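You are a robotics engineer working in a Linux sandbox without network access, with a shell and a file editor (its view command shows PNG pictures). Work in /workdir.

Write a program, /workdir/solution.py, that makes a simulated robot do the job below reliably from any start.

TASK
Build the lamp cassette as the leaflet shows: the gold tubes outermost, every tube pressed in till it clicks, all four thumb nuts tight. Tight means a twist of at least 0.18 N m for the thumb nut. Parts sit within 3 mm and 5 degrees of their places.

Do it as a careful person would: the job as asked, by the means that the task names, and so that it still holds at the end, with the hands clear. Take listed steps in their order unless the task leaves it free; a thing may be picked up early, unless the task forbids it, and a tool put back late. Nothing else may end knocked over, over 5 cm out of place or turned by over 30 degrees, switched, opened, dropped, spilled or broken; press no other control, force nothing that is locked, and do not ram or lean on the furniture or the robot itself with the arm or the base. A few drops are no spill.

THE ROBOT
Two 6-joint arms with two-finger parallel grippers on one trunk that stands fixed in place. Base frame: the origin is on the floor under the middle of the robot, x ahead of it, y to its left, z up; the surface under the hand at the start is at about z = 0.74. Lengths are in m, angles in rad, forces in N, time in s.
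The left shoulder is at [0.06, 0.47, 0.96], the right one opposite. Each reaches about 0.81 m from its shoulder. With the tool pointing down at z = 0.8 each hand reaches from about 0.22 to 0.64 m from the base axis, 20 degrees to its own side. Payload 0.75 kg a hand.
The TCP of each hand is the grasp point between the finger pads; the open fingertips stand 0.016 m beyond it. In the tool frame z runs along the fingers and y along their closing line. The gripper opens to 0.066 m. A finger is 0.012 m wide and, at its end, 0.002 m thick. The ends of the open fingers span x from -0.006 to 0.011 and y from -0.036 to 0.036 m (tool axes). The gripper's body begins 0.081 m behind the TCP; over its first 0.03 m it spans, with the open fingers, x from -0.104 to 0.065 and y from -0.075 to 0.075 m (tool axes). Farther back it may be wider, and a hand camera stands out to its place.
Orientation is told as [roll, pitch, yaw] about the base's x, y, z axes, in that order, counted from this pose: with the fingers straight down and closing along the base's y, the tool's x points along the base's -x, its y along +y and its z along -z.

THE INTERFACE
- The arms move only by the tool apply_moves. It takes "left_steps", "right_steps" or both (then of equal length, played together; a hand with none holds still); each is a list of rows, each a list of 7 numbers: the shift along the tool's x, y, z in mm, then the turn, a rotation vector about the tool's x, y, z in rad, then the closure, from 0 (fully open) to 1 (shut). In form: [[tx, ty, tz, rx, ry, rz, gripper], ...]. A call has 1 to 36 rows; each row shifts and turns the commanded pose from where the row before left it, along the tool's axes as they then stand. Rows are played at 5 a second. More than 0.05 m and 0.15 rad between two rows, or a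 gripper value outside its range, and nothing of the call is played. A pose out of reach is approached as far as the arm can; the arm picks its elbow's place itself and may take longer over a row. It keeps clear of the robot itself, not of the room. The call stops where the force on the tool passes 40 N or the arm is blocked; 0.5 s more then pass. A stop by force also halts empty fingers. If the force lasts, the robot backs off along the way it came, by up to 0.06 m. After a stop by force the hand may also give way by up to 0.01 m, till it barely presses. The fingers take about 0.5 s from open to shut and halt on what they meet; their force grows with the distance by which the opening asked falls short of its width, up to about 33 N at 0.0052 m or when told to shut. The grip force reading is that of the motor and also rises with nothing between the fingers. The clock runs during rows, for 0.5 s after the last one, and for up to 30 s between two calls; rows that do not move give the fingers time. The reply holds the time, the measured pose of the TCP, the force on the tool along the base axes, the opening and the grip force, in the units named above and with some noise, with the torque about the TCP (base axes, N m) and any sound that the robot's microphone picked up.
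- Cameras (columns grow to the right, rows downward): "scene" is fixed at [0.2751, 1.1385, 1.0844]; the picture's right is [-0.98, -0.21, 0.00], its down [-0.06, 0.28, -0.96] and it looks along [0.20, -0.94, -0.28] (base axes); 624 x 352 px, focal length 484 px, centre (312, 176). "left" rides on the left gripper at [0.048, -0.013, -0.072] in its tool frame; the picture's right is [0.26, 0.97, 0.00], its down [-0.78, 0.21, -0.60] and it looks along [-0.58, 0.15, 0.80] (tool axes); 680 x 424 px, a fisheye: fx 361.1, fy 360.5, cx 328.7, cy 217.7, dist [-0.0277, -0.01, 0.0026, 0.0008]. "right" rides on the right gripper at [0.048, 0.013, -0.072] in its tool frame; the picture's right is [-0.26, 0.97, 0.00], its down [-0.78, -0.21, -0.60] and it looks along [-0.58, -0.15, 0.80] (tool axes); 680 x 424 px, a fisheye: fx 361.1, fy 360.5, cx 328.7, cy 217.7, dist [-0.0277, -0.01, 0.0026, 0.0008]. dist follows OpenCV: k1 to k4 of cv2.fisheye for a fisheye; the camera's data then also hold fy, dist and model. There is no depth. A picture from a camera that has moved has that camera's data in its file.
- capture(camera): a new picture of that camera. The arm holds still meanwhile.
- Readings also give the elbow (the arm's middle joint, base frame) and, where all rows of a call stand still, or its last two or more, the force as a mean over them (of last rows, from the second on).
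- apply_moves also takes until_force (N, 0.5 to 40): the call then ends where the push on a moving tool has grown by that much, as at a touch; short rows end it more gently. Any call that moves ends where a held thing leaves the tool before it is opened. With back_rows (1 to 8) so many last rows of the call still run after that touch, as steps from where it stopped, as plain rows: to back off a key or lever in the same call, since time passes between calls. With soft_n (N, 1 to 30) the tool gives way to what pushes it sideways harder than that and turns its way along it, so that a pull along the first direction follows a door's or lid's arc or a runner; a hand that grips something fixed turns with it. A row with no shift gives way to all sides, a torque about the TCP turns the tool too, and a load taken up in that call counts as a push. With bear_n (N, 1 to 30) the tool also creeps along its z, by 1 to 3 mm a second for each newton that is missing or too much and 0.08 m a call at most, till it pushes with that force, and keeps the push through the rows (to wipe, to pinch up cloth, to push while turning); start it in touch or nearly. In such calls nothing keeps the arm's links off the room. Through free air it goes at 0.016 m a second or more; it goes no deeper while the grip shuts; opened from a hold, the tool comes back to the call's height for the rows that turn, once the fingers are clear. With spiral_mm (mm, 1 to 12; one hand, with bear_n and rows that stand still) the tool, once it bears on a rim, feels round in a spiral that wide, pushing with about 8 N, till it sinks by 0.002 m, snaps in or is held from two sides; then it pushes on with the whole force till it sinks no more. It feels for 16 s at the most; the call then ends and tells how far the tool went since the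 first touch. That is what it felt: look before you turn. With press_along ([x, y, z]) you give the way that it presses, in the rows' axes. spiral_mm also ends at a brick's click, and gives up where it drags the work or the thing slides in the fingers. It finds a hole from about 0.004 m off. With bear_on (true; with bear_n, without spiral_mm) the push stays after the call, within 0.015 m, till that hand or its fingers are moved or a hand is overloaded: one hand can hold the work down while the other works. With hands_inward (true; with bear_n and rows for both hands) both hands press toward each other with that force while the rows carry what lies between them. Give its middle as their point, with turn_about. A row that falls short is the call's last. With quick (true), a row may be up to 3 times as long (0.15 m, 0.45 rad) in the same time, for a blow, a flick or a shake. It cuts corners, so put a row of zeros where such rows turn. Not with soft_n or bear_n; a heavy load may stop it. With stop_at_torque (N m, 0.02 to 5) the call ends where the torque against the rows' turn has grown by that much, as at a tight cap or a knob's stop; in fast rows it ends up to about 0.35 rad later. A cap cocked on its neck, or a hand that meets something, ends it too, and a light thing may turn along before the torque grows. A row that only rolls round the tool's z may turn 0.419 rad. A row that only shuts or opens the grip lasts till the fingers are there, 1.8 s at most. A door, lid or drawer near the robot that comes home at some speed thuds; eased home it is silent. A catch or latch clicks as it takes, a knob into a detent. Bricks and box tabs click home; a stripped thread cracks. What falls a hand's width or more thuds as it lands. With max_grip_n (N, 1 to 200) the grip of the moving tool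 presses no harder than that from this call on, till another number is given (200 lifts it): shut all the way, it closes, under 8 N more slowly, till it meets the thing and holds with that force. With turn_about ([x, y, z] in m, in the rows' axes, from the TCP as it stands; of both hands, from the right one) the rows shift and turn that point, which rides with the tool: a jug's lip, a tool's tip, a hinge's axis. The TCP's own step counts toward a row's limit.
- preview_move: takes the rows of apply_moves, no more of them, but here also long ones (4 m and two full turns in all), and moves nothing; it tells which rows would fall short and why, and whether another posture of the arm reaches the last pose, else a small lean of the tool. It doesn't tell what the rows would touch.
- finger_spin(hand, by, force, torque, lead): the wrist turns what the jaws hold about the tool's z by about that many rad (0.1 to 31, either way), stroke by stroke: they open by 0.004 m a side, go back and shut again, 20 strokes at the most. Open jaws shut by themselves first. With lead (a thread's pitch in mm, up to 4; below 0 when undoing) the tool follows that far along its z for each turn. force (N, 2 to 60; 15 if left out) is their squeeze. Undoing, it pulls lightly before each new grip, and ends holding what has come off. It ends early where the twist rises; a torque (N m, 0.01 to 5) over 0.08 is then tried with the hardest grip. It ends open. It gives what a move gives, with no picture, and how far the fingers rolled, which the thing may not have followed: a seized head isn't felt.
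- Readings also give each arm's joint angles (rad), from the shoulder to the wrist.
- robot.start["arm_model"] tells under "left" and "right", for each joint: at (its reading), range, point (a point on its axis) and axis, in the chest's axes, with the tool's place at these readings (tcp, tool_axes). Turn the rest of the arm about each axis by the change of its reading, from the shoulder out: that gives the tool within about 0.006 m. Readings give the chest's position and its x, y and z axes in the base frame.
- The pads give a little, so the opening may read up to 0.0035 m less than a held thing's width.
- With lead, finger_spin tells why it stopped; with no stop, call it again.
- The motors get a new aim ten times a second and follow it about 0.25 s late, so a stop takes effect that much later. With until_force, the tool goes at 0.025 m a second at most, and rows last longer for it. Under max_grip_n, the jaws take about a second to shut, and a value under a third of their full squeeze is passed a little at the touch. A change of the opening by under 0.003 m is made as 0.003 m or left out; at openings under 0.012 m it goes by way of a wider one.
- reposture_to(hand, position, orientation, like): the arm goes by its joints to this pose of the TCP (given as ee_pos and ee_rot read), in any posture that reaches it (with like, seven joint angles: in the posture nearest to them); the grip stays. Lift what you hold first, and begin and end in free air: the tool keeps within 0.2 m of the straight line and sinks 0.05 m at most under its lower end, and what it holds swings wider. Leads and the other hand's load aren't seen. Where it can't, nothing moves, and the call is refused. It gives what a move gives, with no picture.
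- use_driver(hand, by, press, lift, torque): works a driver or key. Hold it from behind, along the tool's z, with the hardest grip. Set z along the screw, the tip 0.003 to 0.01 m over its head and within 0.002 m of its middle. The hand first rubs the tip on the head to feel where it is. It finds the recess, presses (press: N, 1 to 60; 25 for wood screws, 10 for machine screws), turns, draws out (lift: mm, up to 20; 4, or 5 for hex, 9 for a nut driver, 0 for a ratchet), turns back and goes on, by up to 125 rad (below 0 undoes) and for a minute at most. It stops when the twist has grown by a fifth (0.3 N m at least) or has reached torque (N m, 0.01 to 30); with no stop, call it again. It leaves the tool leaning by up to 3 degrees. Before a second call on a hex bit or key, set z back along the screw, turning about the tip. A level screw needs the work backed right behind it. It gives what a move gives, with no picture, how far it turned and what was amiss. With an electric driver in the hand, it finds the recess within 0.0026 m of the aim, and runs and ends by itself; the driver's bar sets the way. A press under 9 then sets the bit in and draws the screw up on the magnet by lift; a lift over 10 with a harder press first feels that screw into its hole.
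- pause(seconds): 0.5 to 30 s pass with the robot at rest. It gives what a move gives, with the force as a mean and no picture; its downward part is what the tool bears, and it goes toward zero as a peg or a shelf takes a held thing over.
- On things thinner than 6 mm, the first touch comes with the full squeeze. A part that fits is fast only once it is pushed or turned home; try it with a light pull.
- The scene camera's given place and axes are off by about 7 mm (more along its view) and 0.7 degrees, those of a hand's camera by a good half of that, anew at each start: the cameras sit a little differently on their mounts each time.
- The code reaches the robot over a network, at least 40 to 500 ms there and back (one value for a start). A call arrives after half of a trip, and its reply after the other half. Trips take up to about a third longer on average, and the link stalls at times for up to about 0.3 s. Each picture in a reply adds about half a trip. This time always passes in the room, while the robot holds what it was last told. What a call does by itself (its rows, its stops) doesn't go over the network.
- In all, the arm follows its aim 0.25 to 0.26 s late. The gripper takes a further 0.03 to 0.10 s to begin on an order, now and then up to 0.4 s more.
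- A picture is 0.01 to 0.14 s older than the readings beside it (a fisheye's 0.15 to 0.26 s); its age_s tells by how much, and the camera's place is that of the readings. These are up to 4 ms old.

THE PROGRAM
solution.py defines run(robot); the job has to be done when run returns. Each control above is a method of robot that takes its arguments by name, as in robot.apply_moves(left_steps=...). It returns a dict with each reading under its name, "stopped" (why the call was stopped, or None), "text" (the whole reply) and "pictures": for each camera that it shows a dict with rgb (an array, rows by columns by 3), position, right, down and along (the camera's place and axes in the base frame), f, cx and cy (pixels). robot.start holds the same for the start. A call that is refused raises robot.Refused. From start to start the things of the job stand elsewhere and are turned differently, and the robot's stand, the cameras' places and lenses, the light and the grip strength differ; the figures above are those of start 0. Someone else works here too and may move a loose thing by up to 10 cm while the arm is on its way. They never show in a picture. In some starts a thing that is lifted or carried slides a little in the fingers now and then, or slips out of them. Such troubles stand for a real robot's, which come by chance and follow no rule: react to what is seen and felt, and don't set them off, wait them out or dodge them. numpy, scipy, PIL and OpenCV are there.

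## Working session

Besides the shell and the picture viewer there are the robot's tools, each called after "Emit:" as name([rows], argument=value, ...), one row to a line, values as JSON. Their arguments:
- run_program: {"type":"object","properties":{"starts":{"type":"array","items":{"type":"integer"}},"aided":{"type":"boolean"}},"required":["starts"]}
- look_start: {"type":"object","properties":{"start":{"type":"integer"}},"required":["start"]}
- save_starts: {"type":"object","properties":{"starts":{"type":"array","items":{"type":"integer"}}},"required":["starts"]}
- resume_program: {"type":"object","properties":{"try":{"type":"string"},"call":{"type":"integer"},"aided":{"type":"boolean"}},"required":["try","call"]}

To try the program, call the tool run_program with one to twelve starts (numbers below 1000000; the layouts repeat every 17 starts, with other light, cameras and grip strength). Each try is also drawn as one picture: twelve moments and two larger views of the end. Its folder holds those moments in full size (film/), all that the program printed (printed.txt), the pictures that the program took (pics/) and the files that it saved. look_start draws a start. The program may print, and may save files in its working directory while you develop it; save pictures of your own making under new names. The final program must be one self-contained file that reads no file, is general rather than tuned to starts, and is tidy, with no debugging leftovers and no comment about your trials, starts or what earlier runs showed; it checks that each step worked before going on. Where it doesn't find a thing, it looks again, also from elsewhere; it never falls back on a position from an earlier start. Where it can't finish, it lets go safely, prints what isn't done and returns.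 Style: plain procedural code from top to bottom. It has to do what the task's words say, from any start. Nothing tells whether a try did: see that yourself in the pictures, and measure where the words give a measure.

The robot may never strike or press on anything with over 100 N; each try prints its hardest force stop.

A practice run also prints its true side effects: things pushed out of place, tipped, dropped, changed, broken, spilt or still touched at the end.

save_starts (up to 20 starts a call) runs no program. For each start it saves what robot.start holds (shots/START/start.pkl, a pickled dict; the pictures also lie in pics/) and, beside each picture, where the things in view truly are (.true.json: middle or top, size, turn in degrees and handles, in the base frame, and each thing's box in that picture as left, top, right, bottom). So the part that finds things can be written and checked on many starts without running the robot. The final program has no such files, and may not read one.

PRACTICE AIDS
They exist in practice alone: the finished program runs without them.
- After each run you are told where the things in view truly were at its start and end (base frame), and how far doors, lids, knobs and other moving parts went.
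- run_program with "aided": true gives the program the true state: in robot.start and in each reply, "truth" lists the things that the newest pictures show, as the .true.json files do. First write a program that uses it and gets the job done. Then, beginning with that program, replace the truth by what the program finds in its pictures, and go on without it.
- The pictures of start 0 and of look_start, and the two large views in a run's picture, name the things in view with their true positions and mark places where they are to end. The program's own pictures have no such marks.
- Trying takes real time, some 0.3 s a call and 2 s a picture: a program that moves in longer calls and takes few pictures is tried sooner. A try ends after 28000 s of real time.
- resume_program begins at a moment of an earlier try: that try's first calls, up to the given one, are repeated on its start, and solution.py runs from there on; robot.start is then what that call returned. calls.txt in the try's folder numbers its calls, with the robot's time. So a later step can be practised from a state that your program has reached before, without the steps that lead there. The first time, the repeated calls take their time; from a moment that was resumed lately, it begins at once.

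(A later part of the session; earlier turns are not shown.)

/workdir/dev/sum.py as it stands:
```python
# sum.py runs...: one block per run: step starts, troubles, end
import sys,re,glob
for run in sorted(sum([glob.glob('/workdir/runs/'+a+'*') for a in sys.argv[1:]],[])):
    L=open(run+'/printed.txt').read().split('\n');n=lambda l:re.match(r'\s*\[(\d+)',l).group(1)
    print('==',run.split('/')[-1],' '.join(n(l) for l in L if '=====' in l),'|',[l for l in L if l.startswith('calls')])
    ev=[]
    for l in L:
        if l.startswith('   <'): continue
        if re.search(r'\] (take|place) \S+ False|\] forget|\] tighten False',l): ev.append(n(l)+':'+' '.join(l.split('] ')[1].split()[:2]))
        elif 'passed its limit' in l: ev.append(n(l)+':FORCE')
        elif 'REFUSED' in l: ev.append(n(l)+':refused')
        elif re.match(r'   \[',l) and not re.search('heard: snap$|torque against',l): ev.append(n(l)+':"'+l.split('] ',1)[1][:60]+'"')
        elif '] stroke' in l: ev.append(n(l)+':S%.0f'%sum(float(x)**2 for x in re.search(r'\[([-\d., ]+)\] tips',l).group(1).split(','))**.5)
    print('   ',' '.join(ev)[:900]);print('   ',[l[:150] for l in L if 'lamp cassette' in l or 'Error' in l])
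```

```bash
cd /workdir && ls && wc -l src/*.py && python3 dev/sum.py 040 | head -150
```

```text
__pycache__
build.sh
d
dev
lay.py
pics
runs
shots
solution.py
src
src_bak1
start0
v
x
   69 src/a_base.py
  129 src/b_shapes.py
  215 src/c_state.py
  219 src/d_vision.py
  195 src/e_search.py
  214 src/f_motion.py
   90 src/g_survey.py
  141 src/h_plan.py
  305 src/i_handle.py
   25 src/y_parts.py
  140 src/z_job.py
 1742 total
== 040_start103 0 38 98 101 145 189 233 276 326 373 438 487 546 591 636 707 788 873 964 1050 | ['calls 1165 pictures 191 real 2233 cpu 71']
    73:S16 82:S3 94:S16 397:S24 406:S22 732:S36 741:S24 856:"stopped in row 3 (left hand): the torque grew by the amount " 941:"stopped in row 3 (left hand): the torque grew by the amount " 1030:"stopped in row 3 (left hand): the torque grew by the amount " 1058:S23 1067:S26 1140:"stopped in row 3 (right hand): the torque grew by the amount"
    ['The lamp cassette is built.']
== 040_start105 0 38 60 63 103 160 201 242 291 334 419 468 527 575 630 673 720 811 896 987 | ['calls 1077 pictures 176 real 1918 cpu 60']
    47:S13 56:S15 358:FORCE 358:S2 367:FORCE 367:S2 376:FORCE 376:S3 385:S23 473:forget cover5 473:take cover5 788:"stopped in row 3 (left hand): the torque grew by the amount " 879:"stopped in row 3 (left hand): the torque grew by the amount " 967:"stopped in row 3 (right hand): the torque grew by the amount" 1055:"stopped in row 3 (right hand): the torque grew by the amount"
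    ['The lamp cassette is built.']
== 040_start106 0 38 79 82 126 172 216 261 311 351 615 663 758 801 856 907 951 1040 1126 1230 | ['calls 1339 pictures 204 real 2279 cpu 88']
    47:S4 52:forget housing0 63:S4 75:S15 375:S25 384:S19 445:place guard2 503:place guard2 565:place guard2 676:take cover5 688:forget cover5 688:take cover5 706:"heard: thud | stopped in row 9 (right hand): the held thing " 708:forget cover5 708:place cover5 1017:"stopped in row 3 (left hand): the torque grew by the amount " 1106:"stopped in row 3 (left hand): the torque grew by the amount " 1202:"stopped in row 3 (right hand): the torque grew by the amount" 1239:S27 1318:"stopped in row 3 (right hand): the torque grew by the amount"
    ['The lamp cassette is built.']
== 040_start112 0 38 60 63 106 146 191 232 278 320 387 436 486 541 586 647 726 814 901 991 | ['calls 1107 pictures 182 real 2120 cpu 147']
    47:S16 56:S17 348:S26 495:forget nut8 495:take nut8 672:S23 681:S20 792:"stopped in row 3 (left hand): the torque grew by the amount " 884:"stopped in row 3 (left hand): the torque grew by the amount " 971:"stopped in row 3 (left hand): the torque grew by the amount " 999:S21 1009:S19 1086:"stopped in row 3 (right hand): the torque grew by the amount"
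    ['The lamp cassette is built.']
== 040_start113 0 38 131 134 177 217 257 301 344 394 442 491 566 670 717 778 888 977 1070 1168 | ['calls 1273 pictures 200 real 2188 cpu 95']
    47:S7 52:forget housing0 63:S12 68:forget housing0 79:S9 91:S4 103:S3 115:S3 127:S7 517:S27 526:S26 590:FORCE 590:S1 599:FORCE 599:S1 608:FORCE 608:S11 617:FORCE 617:S1 626:FORCE 626:S1 635:FORCE 635:S8 839:place nut7 957:"stopped in row 3 (left hand): the torque grew by the amount " 1045:"stopped in row 3 (left hand): the torque grew by the amount " 1146:"stopped in row 3 (left hand): the torque grew by the amount " 1176:S22 1251:"stopped in row 3 (right hand): the torque grew by the amount"
    ['The lamp cassette is built.']
== 040_start114 0 38 60 63 109 155 196 246 340 383 603 650 711 755 798 840 946 1046 1146 1240 | ['calls 1368 pictures 214 real 2762 cpu 135']
    47:S13 56:S21 306:place gold15 337:FORCE 411:FORCE 411:S1 420:FORCE 420:S1 429:FORCE 429:S1 438:FORCE 438:S1 447:FORCE 447:S5 456:FORCE 456:S5 468:FORCE 468:S7 477:FORCE 477:S6 486:FORCE 486:S7 495:FORCE 495:S5 504:FORCE 504:S5 513:FORCE 513:S2 525:S24 558:place guard2 659:forget cover5 659:take cover5 865:S27 874:S28 883:S20 892:S16 1024:"stopped in row 3 (left hand): the torque grew by the amount " 1118:"stopped in row 3 (left hand): the torque grew by the amount " 1218:"stopped in row 3 (left hand): the torque grew by the amount " 1248:S25 1257:S22 1266:S19 1343:"stopped in row 3 (right hand): the torque grew by the amount"
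    ['The lamp cassette is built.']
== 040_start116 0 38 126 129 184 231 278 322 366 406 489 | ['calls 678 pictures 142 real 1412 cpu 96']
    103:S11 108:forget housing0 122:S5 147:forget housing0 147:place ruby16 411:forget guard2 411:take guard2 437:S27 446:S33 455:S34 508:"stopped in row 7 (left hand): the held thing left the tool; " 510:forget cover3 510:take cover3 544:S24 553:S28 562:S26 585:forget housing0 585:place cover3
    ["The lamp cassette isn't finished: the housing is nowhere to be seen"]
== 040_start117 0 38 51 54 104 145 186 231 271 316 430 902 976 1020 | ['calls 1148 pictures 175 real 2055 cpu 100']
    47:S21 340:S25 349:FORCE 349:S2 358:FORCE 358:S5 367:FORCE 367:S4 376:FORCE 376:S3 385:FORCE 385:S3 397:S24 496:place cover3 539:place cover3 584:place cover3 629:place cover3 676:place cover3 722:place cover3 731:FORCE 731:S1 740:FORCE 740:S4 771:forget cover3 771:take cover3 778:take cover3 788:FORCE 788:take cover3 798:take cover3 812:take cover3 816:take cover3 839:FORCE 839:S4 848:FORCE 848:S7 857:FORCE 857:S4 866:S18 926:S25 935:FORCE 935:S3 1022:refused 1023:"left hand out of reach, approached as far as the arm can: ro" 1026:"left hand out of reach, approached as far as the arm can: ro" 1026:take nut9 1042:"stopped (left hand): the arm was blocked (arm near the robot" 1042:take nut9 1044:refused 1061:"stopped (left hand): the arm was blocked (arm near the robot" 1061:take nut9 1063:refused 1068:refused 1071:refused 1074:refused 1077:refused 1078:take nut9 1080:refused 1085:refused
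    ["The lamp cassette isn't finished: a nut part won't go into its seat"]
```

```bash
cd /workdir && cat src/a_base.py src/b_shapes.py src/c_state.py
```

```text
"""Builds the lamp cassette: six tubes, the wire guard, two end covers and four thumb nuts.

The parts are known as small solid models. Their edges are fitted to the hand cameras' pictures, and one
Kalman filter keeps the poses of the parts together with the errors of both arms and their cameras.
"""
import cv2
import numpy as np
from scipy.spatial.transform import Rotation

MM = 0.001
DEG = np.pi / 180
TABLE = 0.74
HANDS = ("left", "right")
UP = np.array([0.0, 0.0, 1.0])
DOWN = np.diag([-1.0, 1.0, -1.0])


# ---------------------------------------------------------------- geometry

def first(entry):
    return entry[0]


def turn(vector):
    return cv2.Rodrigues(np.asarray(vector, float))[0]


def turn_of(matrix):
    return Rotation.from_matrix(matrix[:3, :3]).as_rotvec()


def rot_y(angle):
    return turn([0, angle, 0])


def rot_z(angle):
    return turn([0, 0, angle])


def frame(place=(0, 0, 0), axes=None):
    pose = np.eye(4)
    pose[:3, 3] = place
    if axes is not None:
        pose[:3, :3] = axes
    return pose


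def inverse(pose):
    return frame(-pose[:3, :3].T @ pose[:3, 3], pose[:3, :3].T)


def carry(pose, points):
    return np.asarray(points, float) @ pose[:3, :3].T + pose[:3, 3]


def unit(vectors):
    return vectors / (np.linalg.norm(vectors, axis=-1, keepdims=True) + 1e-12)


def heading(pose):
    return np.arctan2(pose[1, 0], pose[0, 0])


def twists(pose):
    """World twists (velocity at the origin, spin) of small shifts and turns along a pose's own axes."""
    axes = pose[:3, :3]
    return np.block([[axes, np.cross(pose[:3, 3], axes.T).T], [np.zeros((3, 3)), axes]])


# ---------------------------------------------------------------- models of the parts (mm)

COLOURS = dict(table=(86, 108, 123), grey=(84, 85, 87), rail=(140, 134, 122), mirror=(175, 173, 170),
               brass=(122, 92, 40), steel=(186, 187, 189), stud=(135, 132, 130), wood=(110, 84, 54), white=(208, 202, 188),
               ruby=(138, 42, 37), gold=(130, 88, 16), tube=(135, 65, 27), yellow=(185, 140, 27), black=(48, 48, 48),
               hole=(68, 66, 60), bore=(50, 32, 12), finger=(28, 28, 28))
METALS = ("brass", "steel", "stud", "gold", "tube")
PITCH = 34.0
TUBE_IN_CRADLE = 20.7
TUBE_IN_CLIPS = 28.2
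GUARD_SEAT = 38.9
COVER_SEAT = 46.1
PLATE = 1.5
STUD_X, STUD_Y, STUD_HEIGHT = 110.0, 80.0, 17.4
HOLE_X = 12.1
FINGERTIP = 15.0


def solid(bottom, top, colour, smooth=False):
    """A convex body between two polygons; the edges along a smooth one show only as its outline."""
    bottom, top = np.array(bottom, float) * MM, np.array(top, float) * MM
    corners = np.vstack([bottom, top])
    centre = corners.mean(0)
    count = len(bottom)
    end = np.cross(bottom[1] - bottom[0], bottom[2] - bottom[1])
    normals = unit(np.vstack([np.cross(np.roll(bottom, -1, 0) - bottom, top - bottom), end, end]))
    anchors = np.vstack([bottom, bottom[0], top[0]])
    normals *= np.sign(((anchors - centre) * normals).sum(1))[:, None]
    edges = []
    for i in range(count):
        j = (i + 1) % count
        edges += [(bottom[i], bottom[j], normals[i], normals[count], False),
                  (top[i], top[j], normals[i], normals[count + 1], False),
                  (bottom[i], top[i], normals[i - 1], normals[i], smooth)]
    return dict(normals=normals, levels=(anchors * normals).sum(1), edges=edges, colour=colour, centre=centre,
                corners=corners, radius=np.linalg.norm(corners - centre, axis=1).max())


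def rectangle(x0, x1, y0, y1, z):
    return [(x0, y0, z), (x1, y0, z), (x1, y1, z), (x0, y1, z)]


def box(x0, x1, y0, y1, z0, z1, colour):
    return solid(rectangle(x0, x1, y0, y1, z0), rectangle(x0, x1, y0, y1, z1), colour)


def rod(start, end, radius, colour, sides=16):
    across = np.linalg.svd([np.subtract(end, start)])[2][1:]
    angles = np.arange(sides) * 2 * np.pi / sides
    ring = np.c_[np.cos(angles), np.sin(angles)] @ across * radius * (1 + 3.3 / sides ** 2)
    return solid(ring + start, ring + end, colour, smooth=True)


def shape(solids):
    """Solids with points along their edges: place, way, the two faces, smooth, solid's number, length."""
    rows = []
    for number, body in enumerate(solids):
        for start, end, face_a, face_b, smooth in body["edges"]:
            length = np.linalg.norm(end - start)
            count = int(np.ceil(length / (1.5 * MM)))
            rest = np.r_[(end - start) / length, face_a, face_b, smooth, number, length / count]
            rows.append(np.c_[start + np.outer((np.arange(count) + 0.5) / count, end - start), np.tile(rest, (count, 1))])
    rows = np.vstack(rows)
    return dict(solids=solids, point=rows[:, :3], way=rows[:, 3:6], faces=(rows[:, 6:9], rows[:, 9:12]),
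                smooth=rows[:, 12] > 0, number=rows[:, 13].astype(int), length=rows[:, 14],
                lot=np.arange(len(rows)) * 0.618034 % 1, centres=np.array([b["centre"] for b in solids]),
                radii=np.array([b["radius"] for b in solids]), low=rows[:, :3].min(0), high=rows[:, :3].max(0))


def housing_shape():
    solids = [box(-97, 97, -109, 109, 0, 7, "mirror")]
    for a in (-1, 1):
        solids += [box(a * 97, a * 125, -117.2, 117.2, 0, COVER_SEAT, "grey"),
                   box(-97, 97, a * 109, a * 117.2, 0, GUARD_SEAT, "grey"),
                   box(-68, 68, a * 114, a * 117.2, GUARD_SEAT, 47.2, "grey"),
                   box(a * 74, a * 97, -109, 109, 7, 19.8, "rail")]
        for b in (-1, 1):
            solids.append(box(a * 79.5, a * 97, b * 109, b * 117.2, GUARD_SEAT, 44.3, "grey"))
            for y in (np.arange(6) - 2.5) * PITCH:
                solids.append(box(a * 78.9, a * 91.4, y + b * 8.8, y + b * 11.4, 19.8, 31, "brass"))
    return shape(solids)


def studs_shape():
    """The two studs of one end, in the frame of the cover that goes onto them."""
    return shape([rod((HOLE_X, a * STUD_Y, 0), (HOLE_X, a * STUD_Y, STUD_HEIGHT), 2.4, "stud") for a in (-1, 1)])


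def cradle_shape():
    solids = [box(-96.5, 96.5, -104, 104, 0, 8, "wood")]
    for a in (-1, 1):
        for y in (np.arange(7) - 3) * PITCH:
            solids.append(box(a * 75, a * 92.2, max(y - 8.9, -104), min(y + 8.9, 104), 8, 19.2, "wood"))
    return shape(solids)


def tube_shape(colour):
    caps = [rod((a * 73, 0, 0), (a * 95, 0, 0), 7.9, "white") for a in (-1, 1)]
    return shape([rod((-73, 0, 0), (73, 0, 0), 5.7, colour)] + caps)


def guard_shape():
    solids = [box(-68.4, 68.4, -5.7, 5.7, 2.5, 3, "steel"), box(-19.3, 19.3, -5.5, 5.5, 3, 25, "black")]
    for a in (-1, 1):
        solids += [box(a * 68.4, a * 78.1, -112, 112, 2.5, 3, "steel"),
                   box(-68.4, 68.4, a * 104.3, a * 112, 2.5, 3, "steel")]
    for x in (np.arange(7) - 3) * 17.0:
        solids.append(rod((x, -104.3, 2), (x, 104.3, 2), 1.0, "steel", 8))
    return shape(solids)


def cover_shape():
    holes = [rod((HOLE_X, a * STUD_Y, PLATE - 0.1), (HOLE_X, a * STUD_Y, PLATE + 0.05), 2.9, "hole") for a in (-1, 1)]
    return shape([box(-27.1, 27.1, -111.7, 111.7, 0, PLATE, "yellow"), box(0, 16, -26, 26, PLATE, 20, "yellow")] + holes)


def nut_shape():
    return shape([rod((0, 0, 7.5), (0, 0, 18), 12.6, "black", 24), rod((0, 0, 0), (0, 0, 7.5), 7, "brass"),
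                  rod((0, 0, 17.9), (0, 0, 18.05), 4.5, "brass"), rod((0, 0, 17.9), (0, 0, 18.1), 3.1, "bore")])


def finger_shape(side):
    """A finger with its pad at y = 0: the tapering end, and a hull round the rest."""
    sections = [(-4.4, 5.6, 0, 1.1, FINGERTIP), (-14.1, 12.3, 2.8, 13.9, -15), (-23, 18.5, 5.3, 25.5, -42),
                (-30, 27, 6.2, 34, -52), (-30, 27, 8.8, 36, -80)]
    rings = [rectangle(x0, x1, side * y0, side * y1, z) for x0, x1, y0, y1, z in sections]
    return shape([solid(lower, upper, "finger") for lower, upper in zip(rings, rings[1:])])


# ---------------------------------------------------------------- the arms and the filter

ARMS = {}
THINGS = []
FILTER = {}
JOINTS = [0, 1, 3, 4, 5, 6]


def new_states(sigmas):
    """Adds unknowns to the filter and returns their indices."""
    count = len(FILTER["x"])
    FILTER["x"] = np.r_[FILTER["x"], np.zeros(len(sigmas))]
    FILTER["P"] = np.pad(FILTER["P"], (0, len(sigmas)))
    slot = np.arange(count, count + len(sigmas))
    FILTER["P"][slot, slot] = np.square(sigmas)
    return slot


def set_up_arm(start, hand):
    model, picture = start["arm_model"][hand], start["pictures"][hand]
    points, axes = np.array(model["point"]), np.array(model["axis"])
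    mirror = np.sign(axes[0][2])
    signs = np.array([mirror, 1, 1, mirror, 1, mirror])
    upper = points[3] - points[1]
    tool = read_pose(start, hand)
    arm = dict(name=hand, signs=signs, limits=np.sort(np.array(model["range"])[JOINTS] * signs[:, None], axis=1),
               shoulder=points[1] + start["chest position"], upper=np.linalg.norm(upper),
               fore=np.linalg.norm(points[5] - points[3]), hand=np.linalg.norm(model["tcp"] - points[5]),
               kink=np.arctan2(upper @ np.cross(axes[1], [0, 0, 1]), upper[2]) - model["at"][1],
               mount=inverse(tool) @ camera_frame(picture), width=start[hand + "_grip_width"], grip=0.0, load=None,
               offset=new_states(np.array([2.5, 2, 2, 3.5, 3.5, 3.5]) * DEG), drift=new_states(DRIFT),
               sag=new_states([0.02] * 3), stand=new_states([3 * MM, 3 * MM, 2 * MM]),
               seat=new_states([2.5 * MM, 2.5 * MM, 3.5 * MM] + [0.4 * DEG] * 3), lens=new_states([5, 0.5, 4, 4, 0.008]))
    arm["q"] = arm["seen from"] = joints_for(arm, tool)
    arm.update(lags=np.zeros((2, 6)), arrival=np.zeros(6))
    arm["aim"] = arm["q"]
    arm["fingers"] = [dict(name="finger", shape=finger_shape(side), side=side, parent=arm) for side in (-1, 1)]
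    ARMS[hand] = arm


DRIFT = np.array([0.1, 0.1, 0.15, 0.25, 0.25, 0.25]) * DEG


def read_pose(reply, hand):
    return frame(reply[hand + "_ee_pos"], Rotation.from_euler("xyz", reply[hand + "_ee_rot"]).as_matrix() @ DOWN)


def camera_frame(picture):
    axes = np.array([picture["right"], picture["down"], picture["along"]]).T
    return frame(picture["position"], Rotation.from_matrix(axes).as_matrix())


def linkage(arm, q):
    """The tool's pose for these joint angles, with a point on each joint's axis and that axis."""
    waist = rot_z(q[0])
    fore = waist @ rot_y(q[1] + q[2])
    rolled = fore @ rot_z(q[3])
    axes = rolled @ rot_y(q[4]) @ rot_z(q[5])
    elbow = arm["shoulder"] + arm["upper"] * (waist @ rot_y(q[1] + arm["kink"]))[:, 2]
    wrist = elbow + arm["fore"] * fore[:, 2]
    return (frame(wrist + arm["hand"] * axes[:, 2], axes),
            np.array([arm["shoulder"], arm["shoulder"], elbow, wrist, wrist, wrist]),
            np.array([waist[:, 2], waist[:, 1], waist[:, 1], fore[:, 2], rolled[:, 1], axes[:, 2]]))


def wrist_of(arm, tool):
    return tool[:3, 3] - arm["hand"] * tool[:3, 2] - arm["shoulder"]


def joints_for(arm, tool):
    wrist, a, b = wrist_of(arm, tool), arm["upper"], arm["fore"]
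    span = min(np.linalg.norm(wrist), a + b - 1e-9)
    waist, slope = np.arctan2(wrist[1], wrist[0]), np.arctan2(np.hypot(*wrist[:2]), wrist[2])
    above = np.arccos((a * a + span * span - b * b) / (2 * a * span))
    below = np.arccos((b * b + span * span - a * a) / (2 * b * span))
    rest = (rot_z(waist) @ rot_y(slope + below)).T @ tool[:3, :3]
    return np.array([waist, slope - above - arm["kink"], above + below + arm["kink"], np.arctan2(rest[1, 2], rest[0, 2]),
                     np.arccos(np.clip(rest[2, 2], -1, 1)), np.arctan2(rest[2, 1], -rest[2, 0])])


def joint_errors(arm, q):
    """How the true joint angles differ from their readings: a matrix over the filter's state."""
    tool, points, axes = linkage(arm, q)
    errors = np.zeros((6, len(FILTER["x"])))
    errors[range(6), arm["offset"]] = errors[range(6), arm["drift"]] = 1
    errors[[1, 2, 4], arm["sag"]] = np.cross(axes, tool[:3, 3] - points)[[1, 2, 4], 2]
    return errors


def fade_drift(arm):
    """The passing part of the arm's error is forgotten as the joints leave the posture of the last picture."""
    travel = np.abs(arm["q"] - arm["seen from"])
    keep = np.exp(-(travel + 0.3 * travel.max()) / 0.5)
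    slot, P = arm["drift"], FILTER["P"]
    FILTER["x"][slot] *= keep
    P[slot] *= keep[:, None]
    P[:, slot] *= keep
    P[slot, slot] += DRIFT ** 2 * (1 - keep ** 2) + np.minimum(travel, 0.0006) ** 2
    arm["seen from"] = arm["q"]
    doubt(arm, 0.2 * min(travel.max(), 1))


def doubt(arm, degrees):
    FILTER["P"][arm["offset"], arm["offset"]] += (degrees * DEG) ** 2


def nudged(pose, slopes, slot):
    change = FILTER["x"][slot]
    pose = pose @ frame(change[:3], turn(change[3:]))
    slopes[:, slot] += twists(pose)
    return pose, slopes


def pose_and_slopes(thing):
    """The true pose of a thing or of an arm's tool, and its twist for each unknown of the filter."""
    x = FILTER["x"]
    if thing is None:
        return np.eye(4), np.zeros((6, len(x)))
    if "shoulder" in thing:
        errors = joint_errors(thing, thing["q"])
        tool, points, axes = linkage(thing, thing["q"] + errors @ x)
        slopes = np.vstack([np.cross(points, axes).T, axes.T]) @ errors
        slopes[range(3), thing["stand"]] = 1
        return frame(x[thing["stand"]]) @ tool, slopes
    pose, slopes = pose_and_slopes(thing["parent"])
    if "side" in thing:
        return pose @ frame([0, thing["side"] * thing["parent"]["width"] / 2, 0]), slopes
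    return nudged(pose @ thing["base"], slopes, thing["slot"])


def pose_of(thing):
    return pose_and_slopes(thing)[0]


def camera_and_slopes(arm):
    pose, slopes = pose_and_slopes(arm)
    return nudged(pose @ arm["mount"], slopes, arm["seat"])


def new_thing(name, model, level=0.0, period=np.pi):
    """A part; level is the height in mm of what shows of it from above, period the turn after which it looks the same."""
    thing = dict(name=name, shape=model, level=level * MM, period=period, parent=None, base=None, home=False,
                 slot=new_states([0.0] * 6))
    THINGS.append(thing)
    return thing


def named(*names):
    return [thing for thing in THINGS if thing["name"] in names]


def family(thing):
    return [thing] + [part for child in THINGS if child["parent"] is thing for part in family(child)]


def root_of(thing):
    return thing if thing["parent"] is None else root_of(thing["parent"])


def the(name):
    return named(name)[0]


def seen_from(holder, thing):
    return inverse(pose_of(holder)) @ pose_of(thing)


def put(thing, parent, base, shift=(0, 0, 0), tilt=(0, 0, 0)):
    """Tells the filter anew where a thing is on its parent, and by how many mm and degrees that may be off."""
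    slot = thing["slot"]
    thing.update(parent=parent, base=base)
    FILTER["x"][slot] = FILTER["P"][slot] = FILTER["P"][:, slot] = 0
    loosen(thing, shift, tilt)


def loosen(thing, shift, tilt, about=None):
    """A thing may have moved by so many mm and degrees, along its own axes or those of a given pose."""
    effect = np.diag(np.r_[np.multiply(shift, MM), np.multiply(tilt, DEG)])
    if about is not None:
        effect = np.linalg.solve(twists(pose_of(thing)), twists(about) @ effect)
    FILTER["P"][np.ix_(thing["slot"], thing["slot"])] += effect @ effect.T


def constrain(slopes, gaps, sigmas):
    """A Kalman update: quantities with these slopes are larger by the gaps than the filter has them."""
    P = FILTER["P"]
    gain = np.linalg.solve(slopes @ P @ slopes.T + np.diag(np.square(sigmas)), slopes @ P).T
    FILTER["x"] = FILTER["x"] + gain @ gaps
    P = P - gain @ slopes @ P
    FILTER["P"] = (P + P.T) / 2


def point_slopes(slopes, point):
    return slopes[:3] + np.cross(slopes[3:].T, point).T


def forget(thing):
    thing["last seen"] = pose_of(thing)[:3, 3]
    put(thing, None, None)


def remember():
    return FILTER["x"].copy(), FILTER["P"].copy(), [(thing["parent"], thing["base"]) for thing in THINGS]


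def recall(memory):
    FILTER.update(x=memory[0].copy(), P=memory[1].copy())
    for thing, (parent, base) in zip(THINGS, memory[2]):
        thing.update(parent=parent, base=base)


def is_known(thing):
    return thing is None or "slot" not in thing or (thing["base"] is not None and is_known(thing["parent"]))
```

```bash
cd /workdir && cat src/d_vision.py src/e_search.py
```

```text
# ---------------------------------------------------------------- pictures

TONES = np.array([[0.2, 0.2, 0.2], [0.7, -0.7, 0], [0.4, 0.4, -0.8]], np.float32)
RANDOM = np.random.default_rng(0)


def tones(rgb):
    """Log brightness and two log colour ratios: steps in these don't depend on exposure or colour cast."""
    return np.log(np.asarray(rgb, np.float32) + 10) @ TONES.T


def make_view(arm, picture):
    arm["q"] = joints_for(arm, camera_frame(picture) @ inverse(arm["mount"]))
    fade_drift(arm)
    rgb = cv2.GaussianBlur(picture["rgb"].astype(np.float32), (0, 0), 0.8)
    return dict(arm=arm, q=arm["q"], rgb=rgb, size=np.array(rgb.shape[1::-1]), dist=np.array(picture["dist"]),
                focal=np.array([picture["f"], picture["fy"]]), centre=np.array([picture["cx"], picture["cy"]]))


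def lens_of(view):
    zoom, stretch, dx, dy, bend = FILTER["x"][view["arm"]["lens"]]
    return view["focal"] + [zoom, zoom + stretch], view["centre"] + [dx, dy], view["dist"] + [bend, 0, 0, 0]


def bulge(angle, k):
    square = angle * angle
    return 1 + square * (k[0] + square * (k[1] + square * (k[2] + square * k[3])))


def pixels_of(view, points):
    """Pixels of points that are given in the camera's frame."""
    focal, centre, k = lens_of(view)
    off_axis = np.hypot(points[..., 0], points[..., 1]) + 1e-12
    angle = np.minimum(np.arctan2(off_axis, points[..., 2]), 1.5)
    return points[..., :2] * (angle * bulge(angle, k) / off_axis)[..., None] * focal + centre


def rays_of(view, pixels):
    focal, centre, k = lens_of(view)
    flat = (pixels - centre) / focal
    angle = radius = np.linalg.norm(flat, axis=-1)
    for _ in range(4):
        angle = radius / bulge(angle, k)
    return np.concatenate([unit(flat) * np.sin(angle)[..., None], np.cos(angle)[..., None]], -1)


def in_picture(view, pixels, margin=3):
    inside = ((pixels > margin) & (pixels < view["size"] - 1 - margin)).all(-1)
    return inside & (np.linalg.norm(pixels - view["centre"], axis=-1) < 355)


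def sample(image, pixels):
    pixels = pixels.astype(np.float32)
    return cv2.remap(image, pixels[..., 0], pixels[..., 1], cv2.INTER_LINEAR, borderMode=cv2.BORDER_REPLICATE)


def cast(eye, rays, things):
    """For each ray what it meets first: distance, expected colour and the solid's id (0 for the table)."""
    depth = np.where(rays[:, 2] < -1e-3, (TABLE - eye[2]) / np.minimum(rays[:, 2], -1e-3), 9.0) + 0.2 * MM
    colour = np.tile(np.float32(COLOURS["table"]), (len(rays), 1))
    owner = np.zeros(len(rays), np.int64)
    for thing in things:
        pose, model = pose_of(thing), thing["shape"]
        origin, ways = carry(inverse(pose), eye), rays @ pose[:3, :3]
        offsets = model["centres"] - origin
        room = (offsets ** 2).sum(1) - model["radii"] ** 2
        near = offsets @ ways.T > np.where(room > 0, np.sqrt(np.abs(room)), -9)[:, None]
        for body, chosen in zip(model["solids"], near):
            chosen = np.flatnonzero(chosen)
            if len(chosen) == 0:
                continue
            slope = body["normals"] @ ways[chosen].T + 1e-12
            reach = (body["levels"] - body["normals"] @ origin)[:, None] / slope
            entry = np.where(slope < 0, reach, -9)
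            front = entry.max(0)
            hit = (front < np.where(slope > 0, reach, 9).min(0)) & (front > 0) & (front < depth[chosen])
            upward = (body["normals"] @ pose[2, :3])[entry[:, hit].argmax(0)]
            chosen = chosen[hit]
            depth[chosen], owner[chosen] = front[hit], id(thing)
            paint = np.array(COLOURS[body["colour"]])
            shade = 1 if body["colour"] in METALS else 0.7 * np.sqrt(paint / paint.max())
            colour[chosen] = paint * shade ** (1 - np.abs(upward))[:, None]
    return depth, colour, owner


def scenery(view):
    return [thing for thing in THINGS if is_known(thing)] + view["arm"]["fingers"]


def expected_edges(view, things, spacing):
    """Points on the things' visible edges: pixel, normal, colour step across, and slopes of the pixel along
    the normal for a twist of the things and for the lens."""
    camera = camera_and_slopes(view["arm"])[0]
    eye, to_camera = camera[:3, 3], inverse(camera)
    found = []
    for thing in things:
        pose, model = pose_of(thing), thing["shape"]
        sight = carry(inverse(pose), eye) - model["point"]
        front = [(sight * face).sum(1) > 0 for face in model["faces"]]
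        seen = np.linalg.norm(np.cross(sight, model["way"]), axis=1) / (sight ** 2).sum(1) * view["focal"][0]
        keep = np.where(model["smooth"], front[0] ^ front[1], front[0] | front[1])
        keep &= (model["lot"] < seen * model["length"] / spacing) & (seen * np.linalg.norm(sight, axis=1) > 100)
        if "side" in thing:
            keep &= model["point"][:, 2] > -12 * MM
        found.append(np.c_[carry(pose, model["point"][keep]), model["way"][keep] @ pose[:3, :3].T, model["smooth"][keep]])
    found = np.vstack(found)
    pixels = pixels_of(view, carry(to_camera, found[:, :3]))
    keep = in_picture(view, pixels)
    points, ways, slack, pixels = found[keep, :3], found[keep, 3:6], 0.02 + 0.05 * found[keep, 6], pixels[keep]
    normals = unit(pixels_of(view, carry(to_camera, points + 1e-5 * ways)) - pixels)[:, ::-1] * [-1, 1]
    sides = np.stack([pixels + 0.9 * normals, pixels - 0.9 * normals])
    depth, colour, owner = cast(eye, rays_of(view, sides).reshape(-1, 3) @ camera[:3, :3].T, scenery(view))
    distance = np.linalg.norm(points - eye, axis=1)
    behind = depth.reshape(2, -1) / distance - 1
    own = np.isin(owner, [id(thing) for thing in things]).reshape(2, -1)
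    step = np.subtract(*tones(colour).reshape(2, -1, 3))
    keep = (own & (np.abs(behind) < slack)).any(0) & (behind > -1.5 * slack).all(0) & (np.linalg.norm(step, axis=1) > 0.06)
    if "side" not in things[0]:
        keep &= ~sample(finger_mask(view), pixels[None])[0].astype(bool) if len(pixels) else keep
    points, pixels, normals, step = points[keep], pixels[keep], normals[keep], step[keep]
    slope = np.stack([((pixels_of(view, carry(to_camera, points + 1e-6 * axis)) - pixels) * normals).sum(1) / 1e-6
                      for axis in np.eye(3)], 1)
    flat = (pixels - view["centre"]) / view["focal"]
    outward = (flat * normals).sum(1)
    lens = np.c_[outward, flat[:, 1] * normals[:, 1], normals, outward * (flat ** 2).sum(1) * view["focal"][0]]
    return pixels, normals, step, np.c_[slope, np.cross(points, slope), lens]


def outline_mask(view, things):
    """Where these things cover the picture, with a margin."""
    to_camera = inverse(camera_and_slopes(view["arm"])[0])
    mask = np.zeros(view["size"][::-1], np.uint8)
    for thing in things:
        model = thing["shape"]
        pixels = pixels_of(view, carry(to_camera @ pose_of(thing), model["point"])).astype(np.int32)
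        for number in range(len(model["solids"])):
            cv2.fillConvexPoly(mask, cv2.convexHull(pixels[model["number"] == number]), 1)
    return cv2.dilate(mask, np.ones((9, 9), np.uint8))


def finger_mask(view):
    if "fingers" not in view:
        view["fingers"] = outline_mask(view, view["arm"]["fingers"])
    return view["fingers"]


def edge_candidates(view, pixels, normals, step, reach):
    """The places along each normal where the picture has such a colour step, and how well (0 to 1)."""
    along = np.arange(-reach - 2, reach + 2.1)
    line = pixels[:, None] + along[None, :, None] * normals[:, None]
    across = normals[:, None, ::-1] * [-1.5, 1.5]
    profile = (sample(view["rgb"], line) + sample(view["rgb"], line + across) + sample(view["rgb"], line - across)) / 3
    level = cv2.GaussianBlur(profile, (13, 1), 4, borderType=cv2.BORDER_REPLICATE)[:, 1:-1] + 10
    change = ((profile[:, 2:] - profile[:, :-2]) / level) @ TONES.T
    size = np.linalg.norm(step, axis=1, keepdims=True)
    match = (change * (step / size)[:, None]).sum(2)
    astray = np.linalg.norm((change - match[..., None] * (step / size)[:, None]) * [0.4, 1, 1], axis=2)
    before, middle, after = match[:, :-2], match[:, 1:-1], match[:, 2:]
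    score = np.clip((middle - 0.6 * astray[:, 1:-1] - 0.015) / np.minimum(0.25 * size, 0.15), 0, 1)
    score *= (middle >= before) & (middle > after)
    place = along[2:-2] + np.clip(0.5 * (after - before) / np.maximum(2 * middle - before - after, 1e-6), -0.5, 0.5)
    best = np.argsort(-score - 0.1 * score * middle, axis=1)[:, :2 + int(reach) // 6]
    return np.take_along_axis(place, best, 1).astype(np.float32), np.take_along_axis(score, best, 1).astype(np.float32)


def agreement(place, score, shifts, sigma):
    return score * np.exp(-0.5 * ((place - shifts[..., None]) / sigma) ** 2)


def best_guess(place, score, worth, slopes, spread, sigma):
    """Searches the likely changes of pose and lens for the one under which most edges agree."""
    values, vectors = np.linalg.eigh(spread)
    root = vectors * np.sqrt(np.maximum(values, 0))
    effect = (slopes @ root).astype(np.float32)
    best = np.zeros((1, len(root)))
    for scale in (1.0, 1.0, 0.6, 0.4, 0.25, 0.15):
        tries = np.vstack([best, best[RANDOM.integers(len(best), size=250)] + scale * RANDOM.normal(size=(250, len(root)))])
        merit = agreement(place, score, tries.astype(np.float32) @ effect.T, max(1.5, 0.4 * scale * sigma)).max(2) @ worth
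        best = tries[np.argsort(0.001 * (tries ** 2).sum(1) - merit / worth.sum())[:5]]
    return root @ best[0]


def fit(view, things, spacing=4):
    """Moves the filter so that the things, as one body, meet their edges in the picture.
    Returns the share of the expected edges that were found, or None where too little is in view."""
    arm, start, P = view["arm"], FILTER["x"].copy(), FILTER["P"]
    for stage in range(5):
        pixels, normals, step, slopes = expected_edges(view, things, spacing)
        if len(pixels) < 20:
            FILTER["x"] = start
            return None
        link = np.vstack([pose_and_slopes(things[0])[1] - camera_and_slopes(arm)[1], np.eye(len(start))[arm["lens"]]])
        spread = link @ P @ link.T
        worth = np.minimum(np.linalg.norm(step, axis=1) / 0.4, 1)
        if stage == 0:
            sigma = float(np.clip(np.sqrt(((slopes @ spread) * slopes).sum(1).mean()), 1.5, 18))
        place, score = edge_candidates(view, pixels, normals, step, np.ceil(2.5 * sigma + 1))
        change, done = np.zeros(11), link @ (FILTER["x"] - start)
        if stage == 0 and sigma > 2.5:
            few = slice(None, None, 1 + len(place) // 300)
            change = best_guess(place[few], score[few], worth[few], slopes[few], spread, sigma)
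        for width in np.geomspace(max(0.35 * sigma, 1.2), max(0.15 * sigma, 0.8), 6):
            votes = agreement(place, score, slopes @ change, width)
            chosen = np.take_along_axis(place, votes.argmax(1)[:, None], 1)[:, 0]
            weight = worth * votes.max(1) / (votes.max(1) + 0.2)
            weight /= (3 + weight.sum() / 60) * max(width, 0.8) ** 2 * 0.6
            firmness = slopes.T @ (weight[:, None] * slopes)
            gain = np.linalg.inv(np.eye(11) + firmness @ spread)
            pull = gain @ (slopes.T @ (weight * chosen) + firmness @ done)
            change = spread @ pull - done
        FILTER["x"] = start + P @ link.T @ pull
        if sigma <= 2 and stage > 0 and np.abs(slopes @ change).max() < 1:
            break
        sigma = max(1.5, 0.4 * sigma)
    P = P - P @ link.T @ gain @ firmness @ link @ P
    FILTER["P"] = (P + P.T) / 2
    return float(np.minimum(2 * agreement(place, score, slopes @ change, 1.5).max(1), 1) @ worth / worth.sum())


# ---------------------------------------------------------------- finding the parts

BENCH = np.array([[0.1, -0.8], [0.8, 1.0]])
MAP_CELL = 5 * MM
# The share of a thing's edges that has to be found to be sure of it, and to accept the best of several fits.
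QUALITY = dict(housing=(0.67, 0.58), cradle=(0.72, 0.55), guard=(0.88, 0.68), cover=(0.88, 0.68), nut=(0.85, 0.65),
               ruby=(0.8, 0.62), gold=(0.8, 0.62))
SIGHTING = np.array([7 * MM, 7 * MM, 4 * DEG])


def bench_grid(cell, level=0.0):
    x, y = np.meshgrid(*[np.arange(low, high, cell) for low, high in BENCH.T], indexing="ij")
    return np.stack([x, y, np.full_like(x, TABLE + level)], -1)


def likeness(shades, colour):
    """How well tones agree with one of the known colours, from 0 to 1."""
    wanted = tones(COLOURS[colour])
    chroma = 0.05 + 0.2 * np.linalg.norm(wanted[1:])
    spread = np.float32([0.3 if colour in METALS + ("mirror",) else 0.17, chroma, chroma])
    return np.exp(-0.5 * (((shades - wanted) / spread) ** 2).sum(-1))


def top_view(view, grid, hidden=()):
    """The picture's tones laid onto a level grid, balanced so that the table has its own; and the cells it shows."""
    pixels = pixels_of(view, carry(inverse(camera_and_slopes(view["arm"])[0]), grid))
    shown = in_picture(view, pixels) & (sample(finger_mask(view) | outline_mask(view, hidden), pixels) == 0)
    shades = tones(sample(view["rgb"], pixels))
    for power in (0.3, 1, 1):
        weight = likeness(shades[shown], "table") ** power
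        shades -= weight @ (shades[shown] - tones(COLOURS["table"])) / (weight.sum() + 1e-6)
    return shades, shown


def bare_table(view):
    shades, shown = top_view(view, bench_grid(MAP_CELL))
    return shown & (likeness(shades, "table") > 0.3)


def portrait(thing, half, cell):
    """Where each colour shows when a thing and what it holds are seen from above, with a rim of table round them."""
    size, names = 2 * half + 1, list(COLOURS)
    canvas = np.full((4 * size, 4 * size), len(names), np.uint8)
    bodies = [(carry(place_on(thing, part), body["corners"]), body["colour"])
              for part in family(thing) for body in part["shape"]["solids"]]
    for corners, colour in sorted(bodies, key=lambda body: body[0][:, 2].max()):
        cv2.fillConvexPoly(canvas, cv2.convexHull(np.int32(corners[:, 1::-1] * 4 / cell + 2 * size)), names.index(colour))
    outside = canvas == len(names)
    distance = cv2.distanceTransform(outside.astype(np.uint8), cv2.DIST_L2, 3)
    canvas[(distance > 3) & (distance < 16)] = names.index("table")
    return {names[k]: cv2.resize(np.float32(canvas == k), (size, size), interpolation=cv2.INTER_AREA)
            for k in np.unique(canvas) if k < len(names)}


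def place_on(thing, part):
    return np.eye(4) if part is thing else place_on(thing, part["parent"]) @ part["base"]


def lying(thing, place, yaw, height=0.0):
    return frame([place[0], place[1], TABLE + height - thing["shape"]["low"][2]], rot_z(yaw))


def twins_of(thing):
    return [other for other in named(thing["name"]) if other is not thing and is_known(other)]


def sightings(view, thing, height):
    """The poses, on the table or so high above it, in which the thing is most like the picture; the best first."""
    radius = np.linalg.norm(thing["shape"]["high"][:2])
    cell = np.clip(radius / 33, 2 * MM, 5 * MM)
    half = int(radius / cell) + 4
    grid = bench_grid(cell, thing["level"] + height)
    shades, shown = top_view(view, grid, twins_of(thing))
    left, top, columns, rows = cv2.boundingRect(shown.astype(np.uint8))
    if columns == 0:
        return []
    window = np.s_[top:top + rows, left:left + columns]
    yaws = np.arange(0, np.pi if thing["period"] else 0.01, 5 * DEG)
    scores, total = np.zeros((len(yaws), rows, columns)), 0
    for colour, area in portrait(thing, half, cell).items():
        found = np.pad(likeness(shades[window], colour) * shown[window], half)
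        weight = 0 if colour == "table" and height else np.sqrt(area.sum())
        total += weight
        for score, yaw in zip(scores, yaws):
            turned = cv2.warpAffine(area, cv2.getRotationMatrix2D((half, half), yaw / DEG, 1), area.shape)
            score += weight * np.log(0.02 + cv2.matchTemplate(found, turned / turned.sum(), cv2.TM_CCORR))
    scores, poses = np.exp(scores / total), []
    while len(poses) < 8 and scores.max() > 0.27:
        k, i, j = np.unravel_index(scores.argmax(), scores.shape)
        for flip in (0, np.pi) if thing["period"] > np.pi else (0,):
            poses.append(lying(thing, grid[window][i, j], yaws[k] + flip, height))
        alike = np.cos(2 * (yaws - yaws[k])) > 0
        scores[alike, max(i - half // 2, 0):i + half // 2 + 1, max(j - half // 2, 0):j + half // 2 + 1] = 0
    return poses


def share_shown(view, thing, pose):
    points = carry(inverse(camera_and_slopes(view["arm"])[0]) @ pose, thing["shape"]["point"][::3])
    pixels = pixels_of(view, points)
    return (in_picture(view, pixels) & (sample(finger_mask(view), pixels[None])[0] == 0)).mean()


def adopt(view, thing, pose):
    """Takes a sighting in: as news about the arm where the filter's doubts explain it, else as a new place."""
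    propped = pose[2, 3] > lying(thing, (0, 0), 0)[2, 3] + 4 * MM
    rise, tilt = (8, 6) if propped else (0.2, 0.05)
    for anew in (not is_known(thing) or thing["parent"] is not None, True):
        if anew:
            put(thing, None, pose, (150, 150, rise), (tilt, tilt, 40 if thing["period"] else 0))
        known, slopes = pose_and_slopes(thing)
        slopes = slopes - camera_and_slopes(view["arm"])[1]
        slopes = np.vstack([point_slopes(slopes, known[:3, 3])[:2], slopes[5]])
        period = thing["period"] or 1e-9
        gaps = np.r_[(pose - known)[:2, 3], (heading(pose) - heading(known) + period / 2) % period - period / 2]
        spread = slopes @ FILTER["P"] @ slopes.T
        if spread[0, 0] + spread[1, 1] > (8 * MM) ** 2 and gaps @ np.linalg.solve(spread + np.diag(SIGHTING ** 2), gaps) < 12:
            return constrain(slopes, gaps, SIGHTING)
        pose = frame(pose[:3, 3], rot_z(heading(known) + gaps[2]))


def refit(view, things, least=0.5):
    """Fits things to a picture, and takes that back if too few of their edges are there."""
    memory = remember()
    if (fit(view, things) or 0) >= least:
        return True
    recall(memory)
    return False


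def fit_fingers(view, tries=1):
    """Tells the camera's seat on the hand from the fingers' outline; their dark hollows are evened out first."""
    floor = np.percentile(view["rgb"][finger_mask(view) > 0], 75, axis=0).astype(np.float32)
    evened, memory, found = dict(view, rgb=np.maximum(view["rgb"], floor)), remember(), []
    for _ in range(tries):
        found.append((fit(evened, view["arm"]["fingers"]) or 0, remember()))
        recall(memory)
    recall(max(found + [(0.6, memory)], key=first)[1])


def refit_or_moved(view, thing, shift, tilt, about=None):
    """Fits a thing where it should be; it is taken to have moved by about so much if that fits clearly better."""
    memory = remember()
    firm, kept = fit(view, [thing]) or 0, remember()
    recall(memory)
    loosen(thing, shift, tilt, about)
    moved = fit(view, [thing]) or 0
    if moved < max(firm + 0.08, 0.5):
        recall(kept if firm > 0.35 else memory)
    return max(firm, moved) > 0.5


def is_vacant(thing, pose):
    """No other thing of the same kind is known to lie there on the table."""
    return not any((np.abs(carry(inverse(pose_of(other)), pose[:3, 3])) < other["shape"]["high"] + 10 * MM)[:2].all()
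                   for other in twins_of(thing) if other["parent"] is None)


def locate(view, thing):
    """Finds a thing with what it holds in a picture: where it was last seen, near there, or anywhere on the table.
    A part that has gone missing may also lie on top of other things."""
    memory, (sure, least), found, poses = remember(), QUALITY[thing["name"]], [], []
    if is_known(thing):
        found.append((fit(view, family(thing)) or 0, remember()))
        if found[0][0] > sure:
            return True
        recall(memory)
        if found[0][0]:
            poses = [pose_of(thing) @ frame([x * MM, y * MM, 0]) for x in (0, -16, 16) for y in (0, -17, 17, -PITCH, PITCH)]
    for height in (0, 0.013, 0.028, 0.045) if "last seen" in thing and thing["name"] in GRIPS else (0,):
        poses += [pose for pose in sightings(view, thing, height)
                  if share_shown(view, thing, pose) > 0.75 and is_vacant(thing, pose)]
    for pose in poses:
        doubt(view["arm"], 0.5)
        adopt(view, thing, pose)
        found.append(((fit(view, family(thing)) or 0) - 0.04 - (pose[2, 3] - TABLE), remember()))
        recall(memory)
    quality, best = max(found, key=first, default=(0, None))
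    if quality > least:
        recall(best)
    return quality > least


def colour_of(view, tube):
    """The colour that shows where a tube's glass should be; gloss may make it paler."""
    pose, cell = pose_of(tube), 2 * MM
    shades, shown = top_view(view, bench_grid(cell, pose[2, 3] - TABLE))
    points = carry(pose, np.outer(np.linspace(-65, 65, 40), [MM, 0, 0]))[:, :2]
    cells = tuple(np.clip(np.int32((points - BENCH[0]) / cell + 0.5), 0, np.array(shown.shape) - 1).T)
    if shown[cells].sum() < 8:
        return None
    hue = np.median(shades[cells][shown[cells]], axis=0)[1:]
    return min((np.linalg.norm(hue - depth * tones(COLOURS[name])[1:]), name)
               for name in ("ruby", "gold", "wood") for depth in (0.5, 0.75, 1))[1]
```

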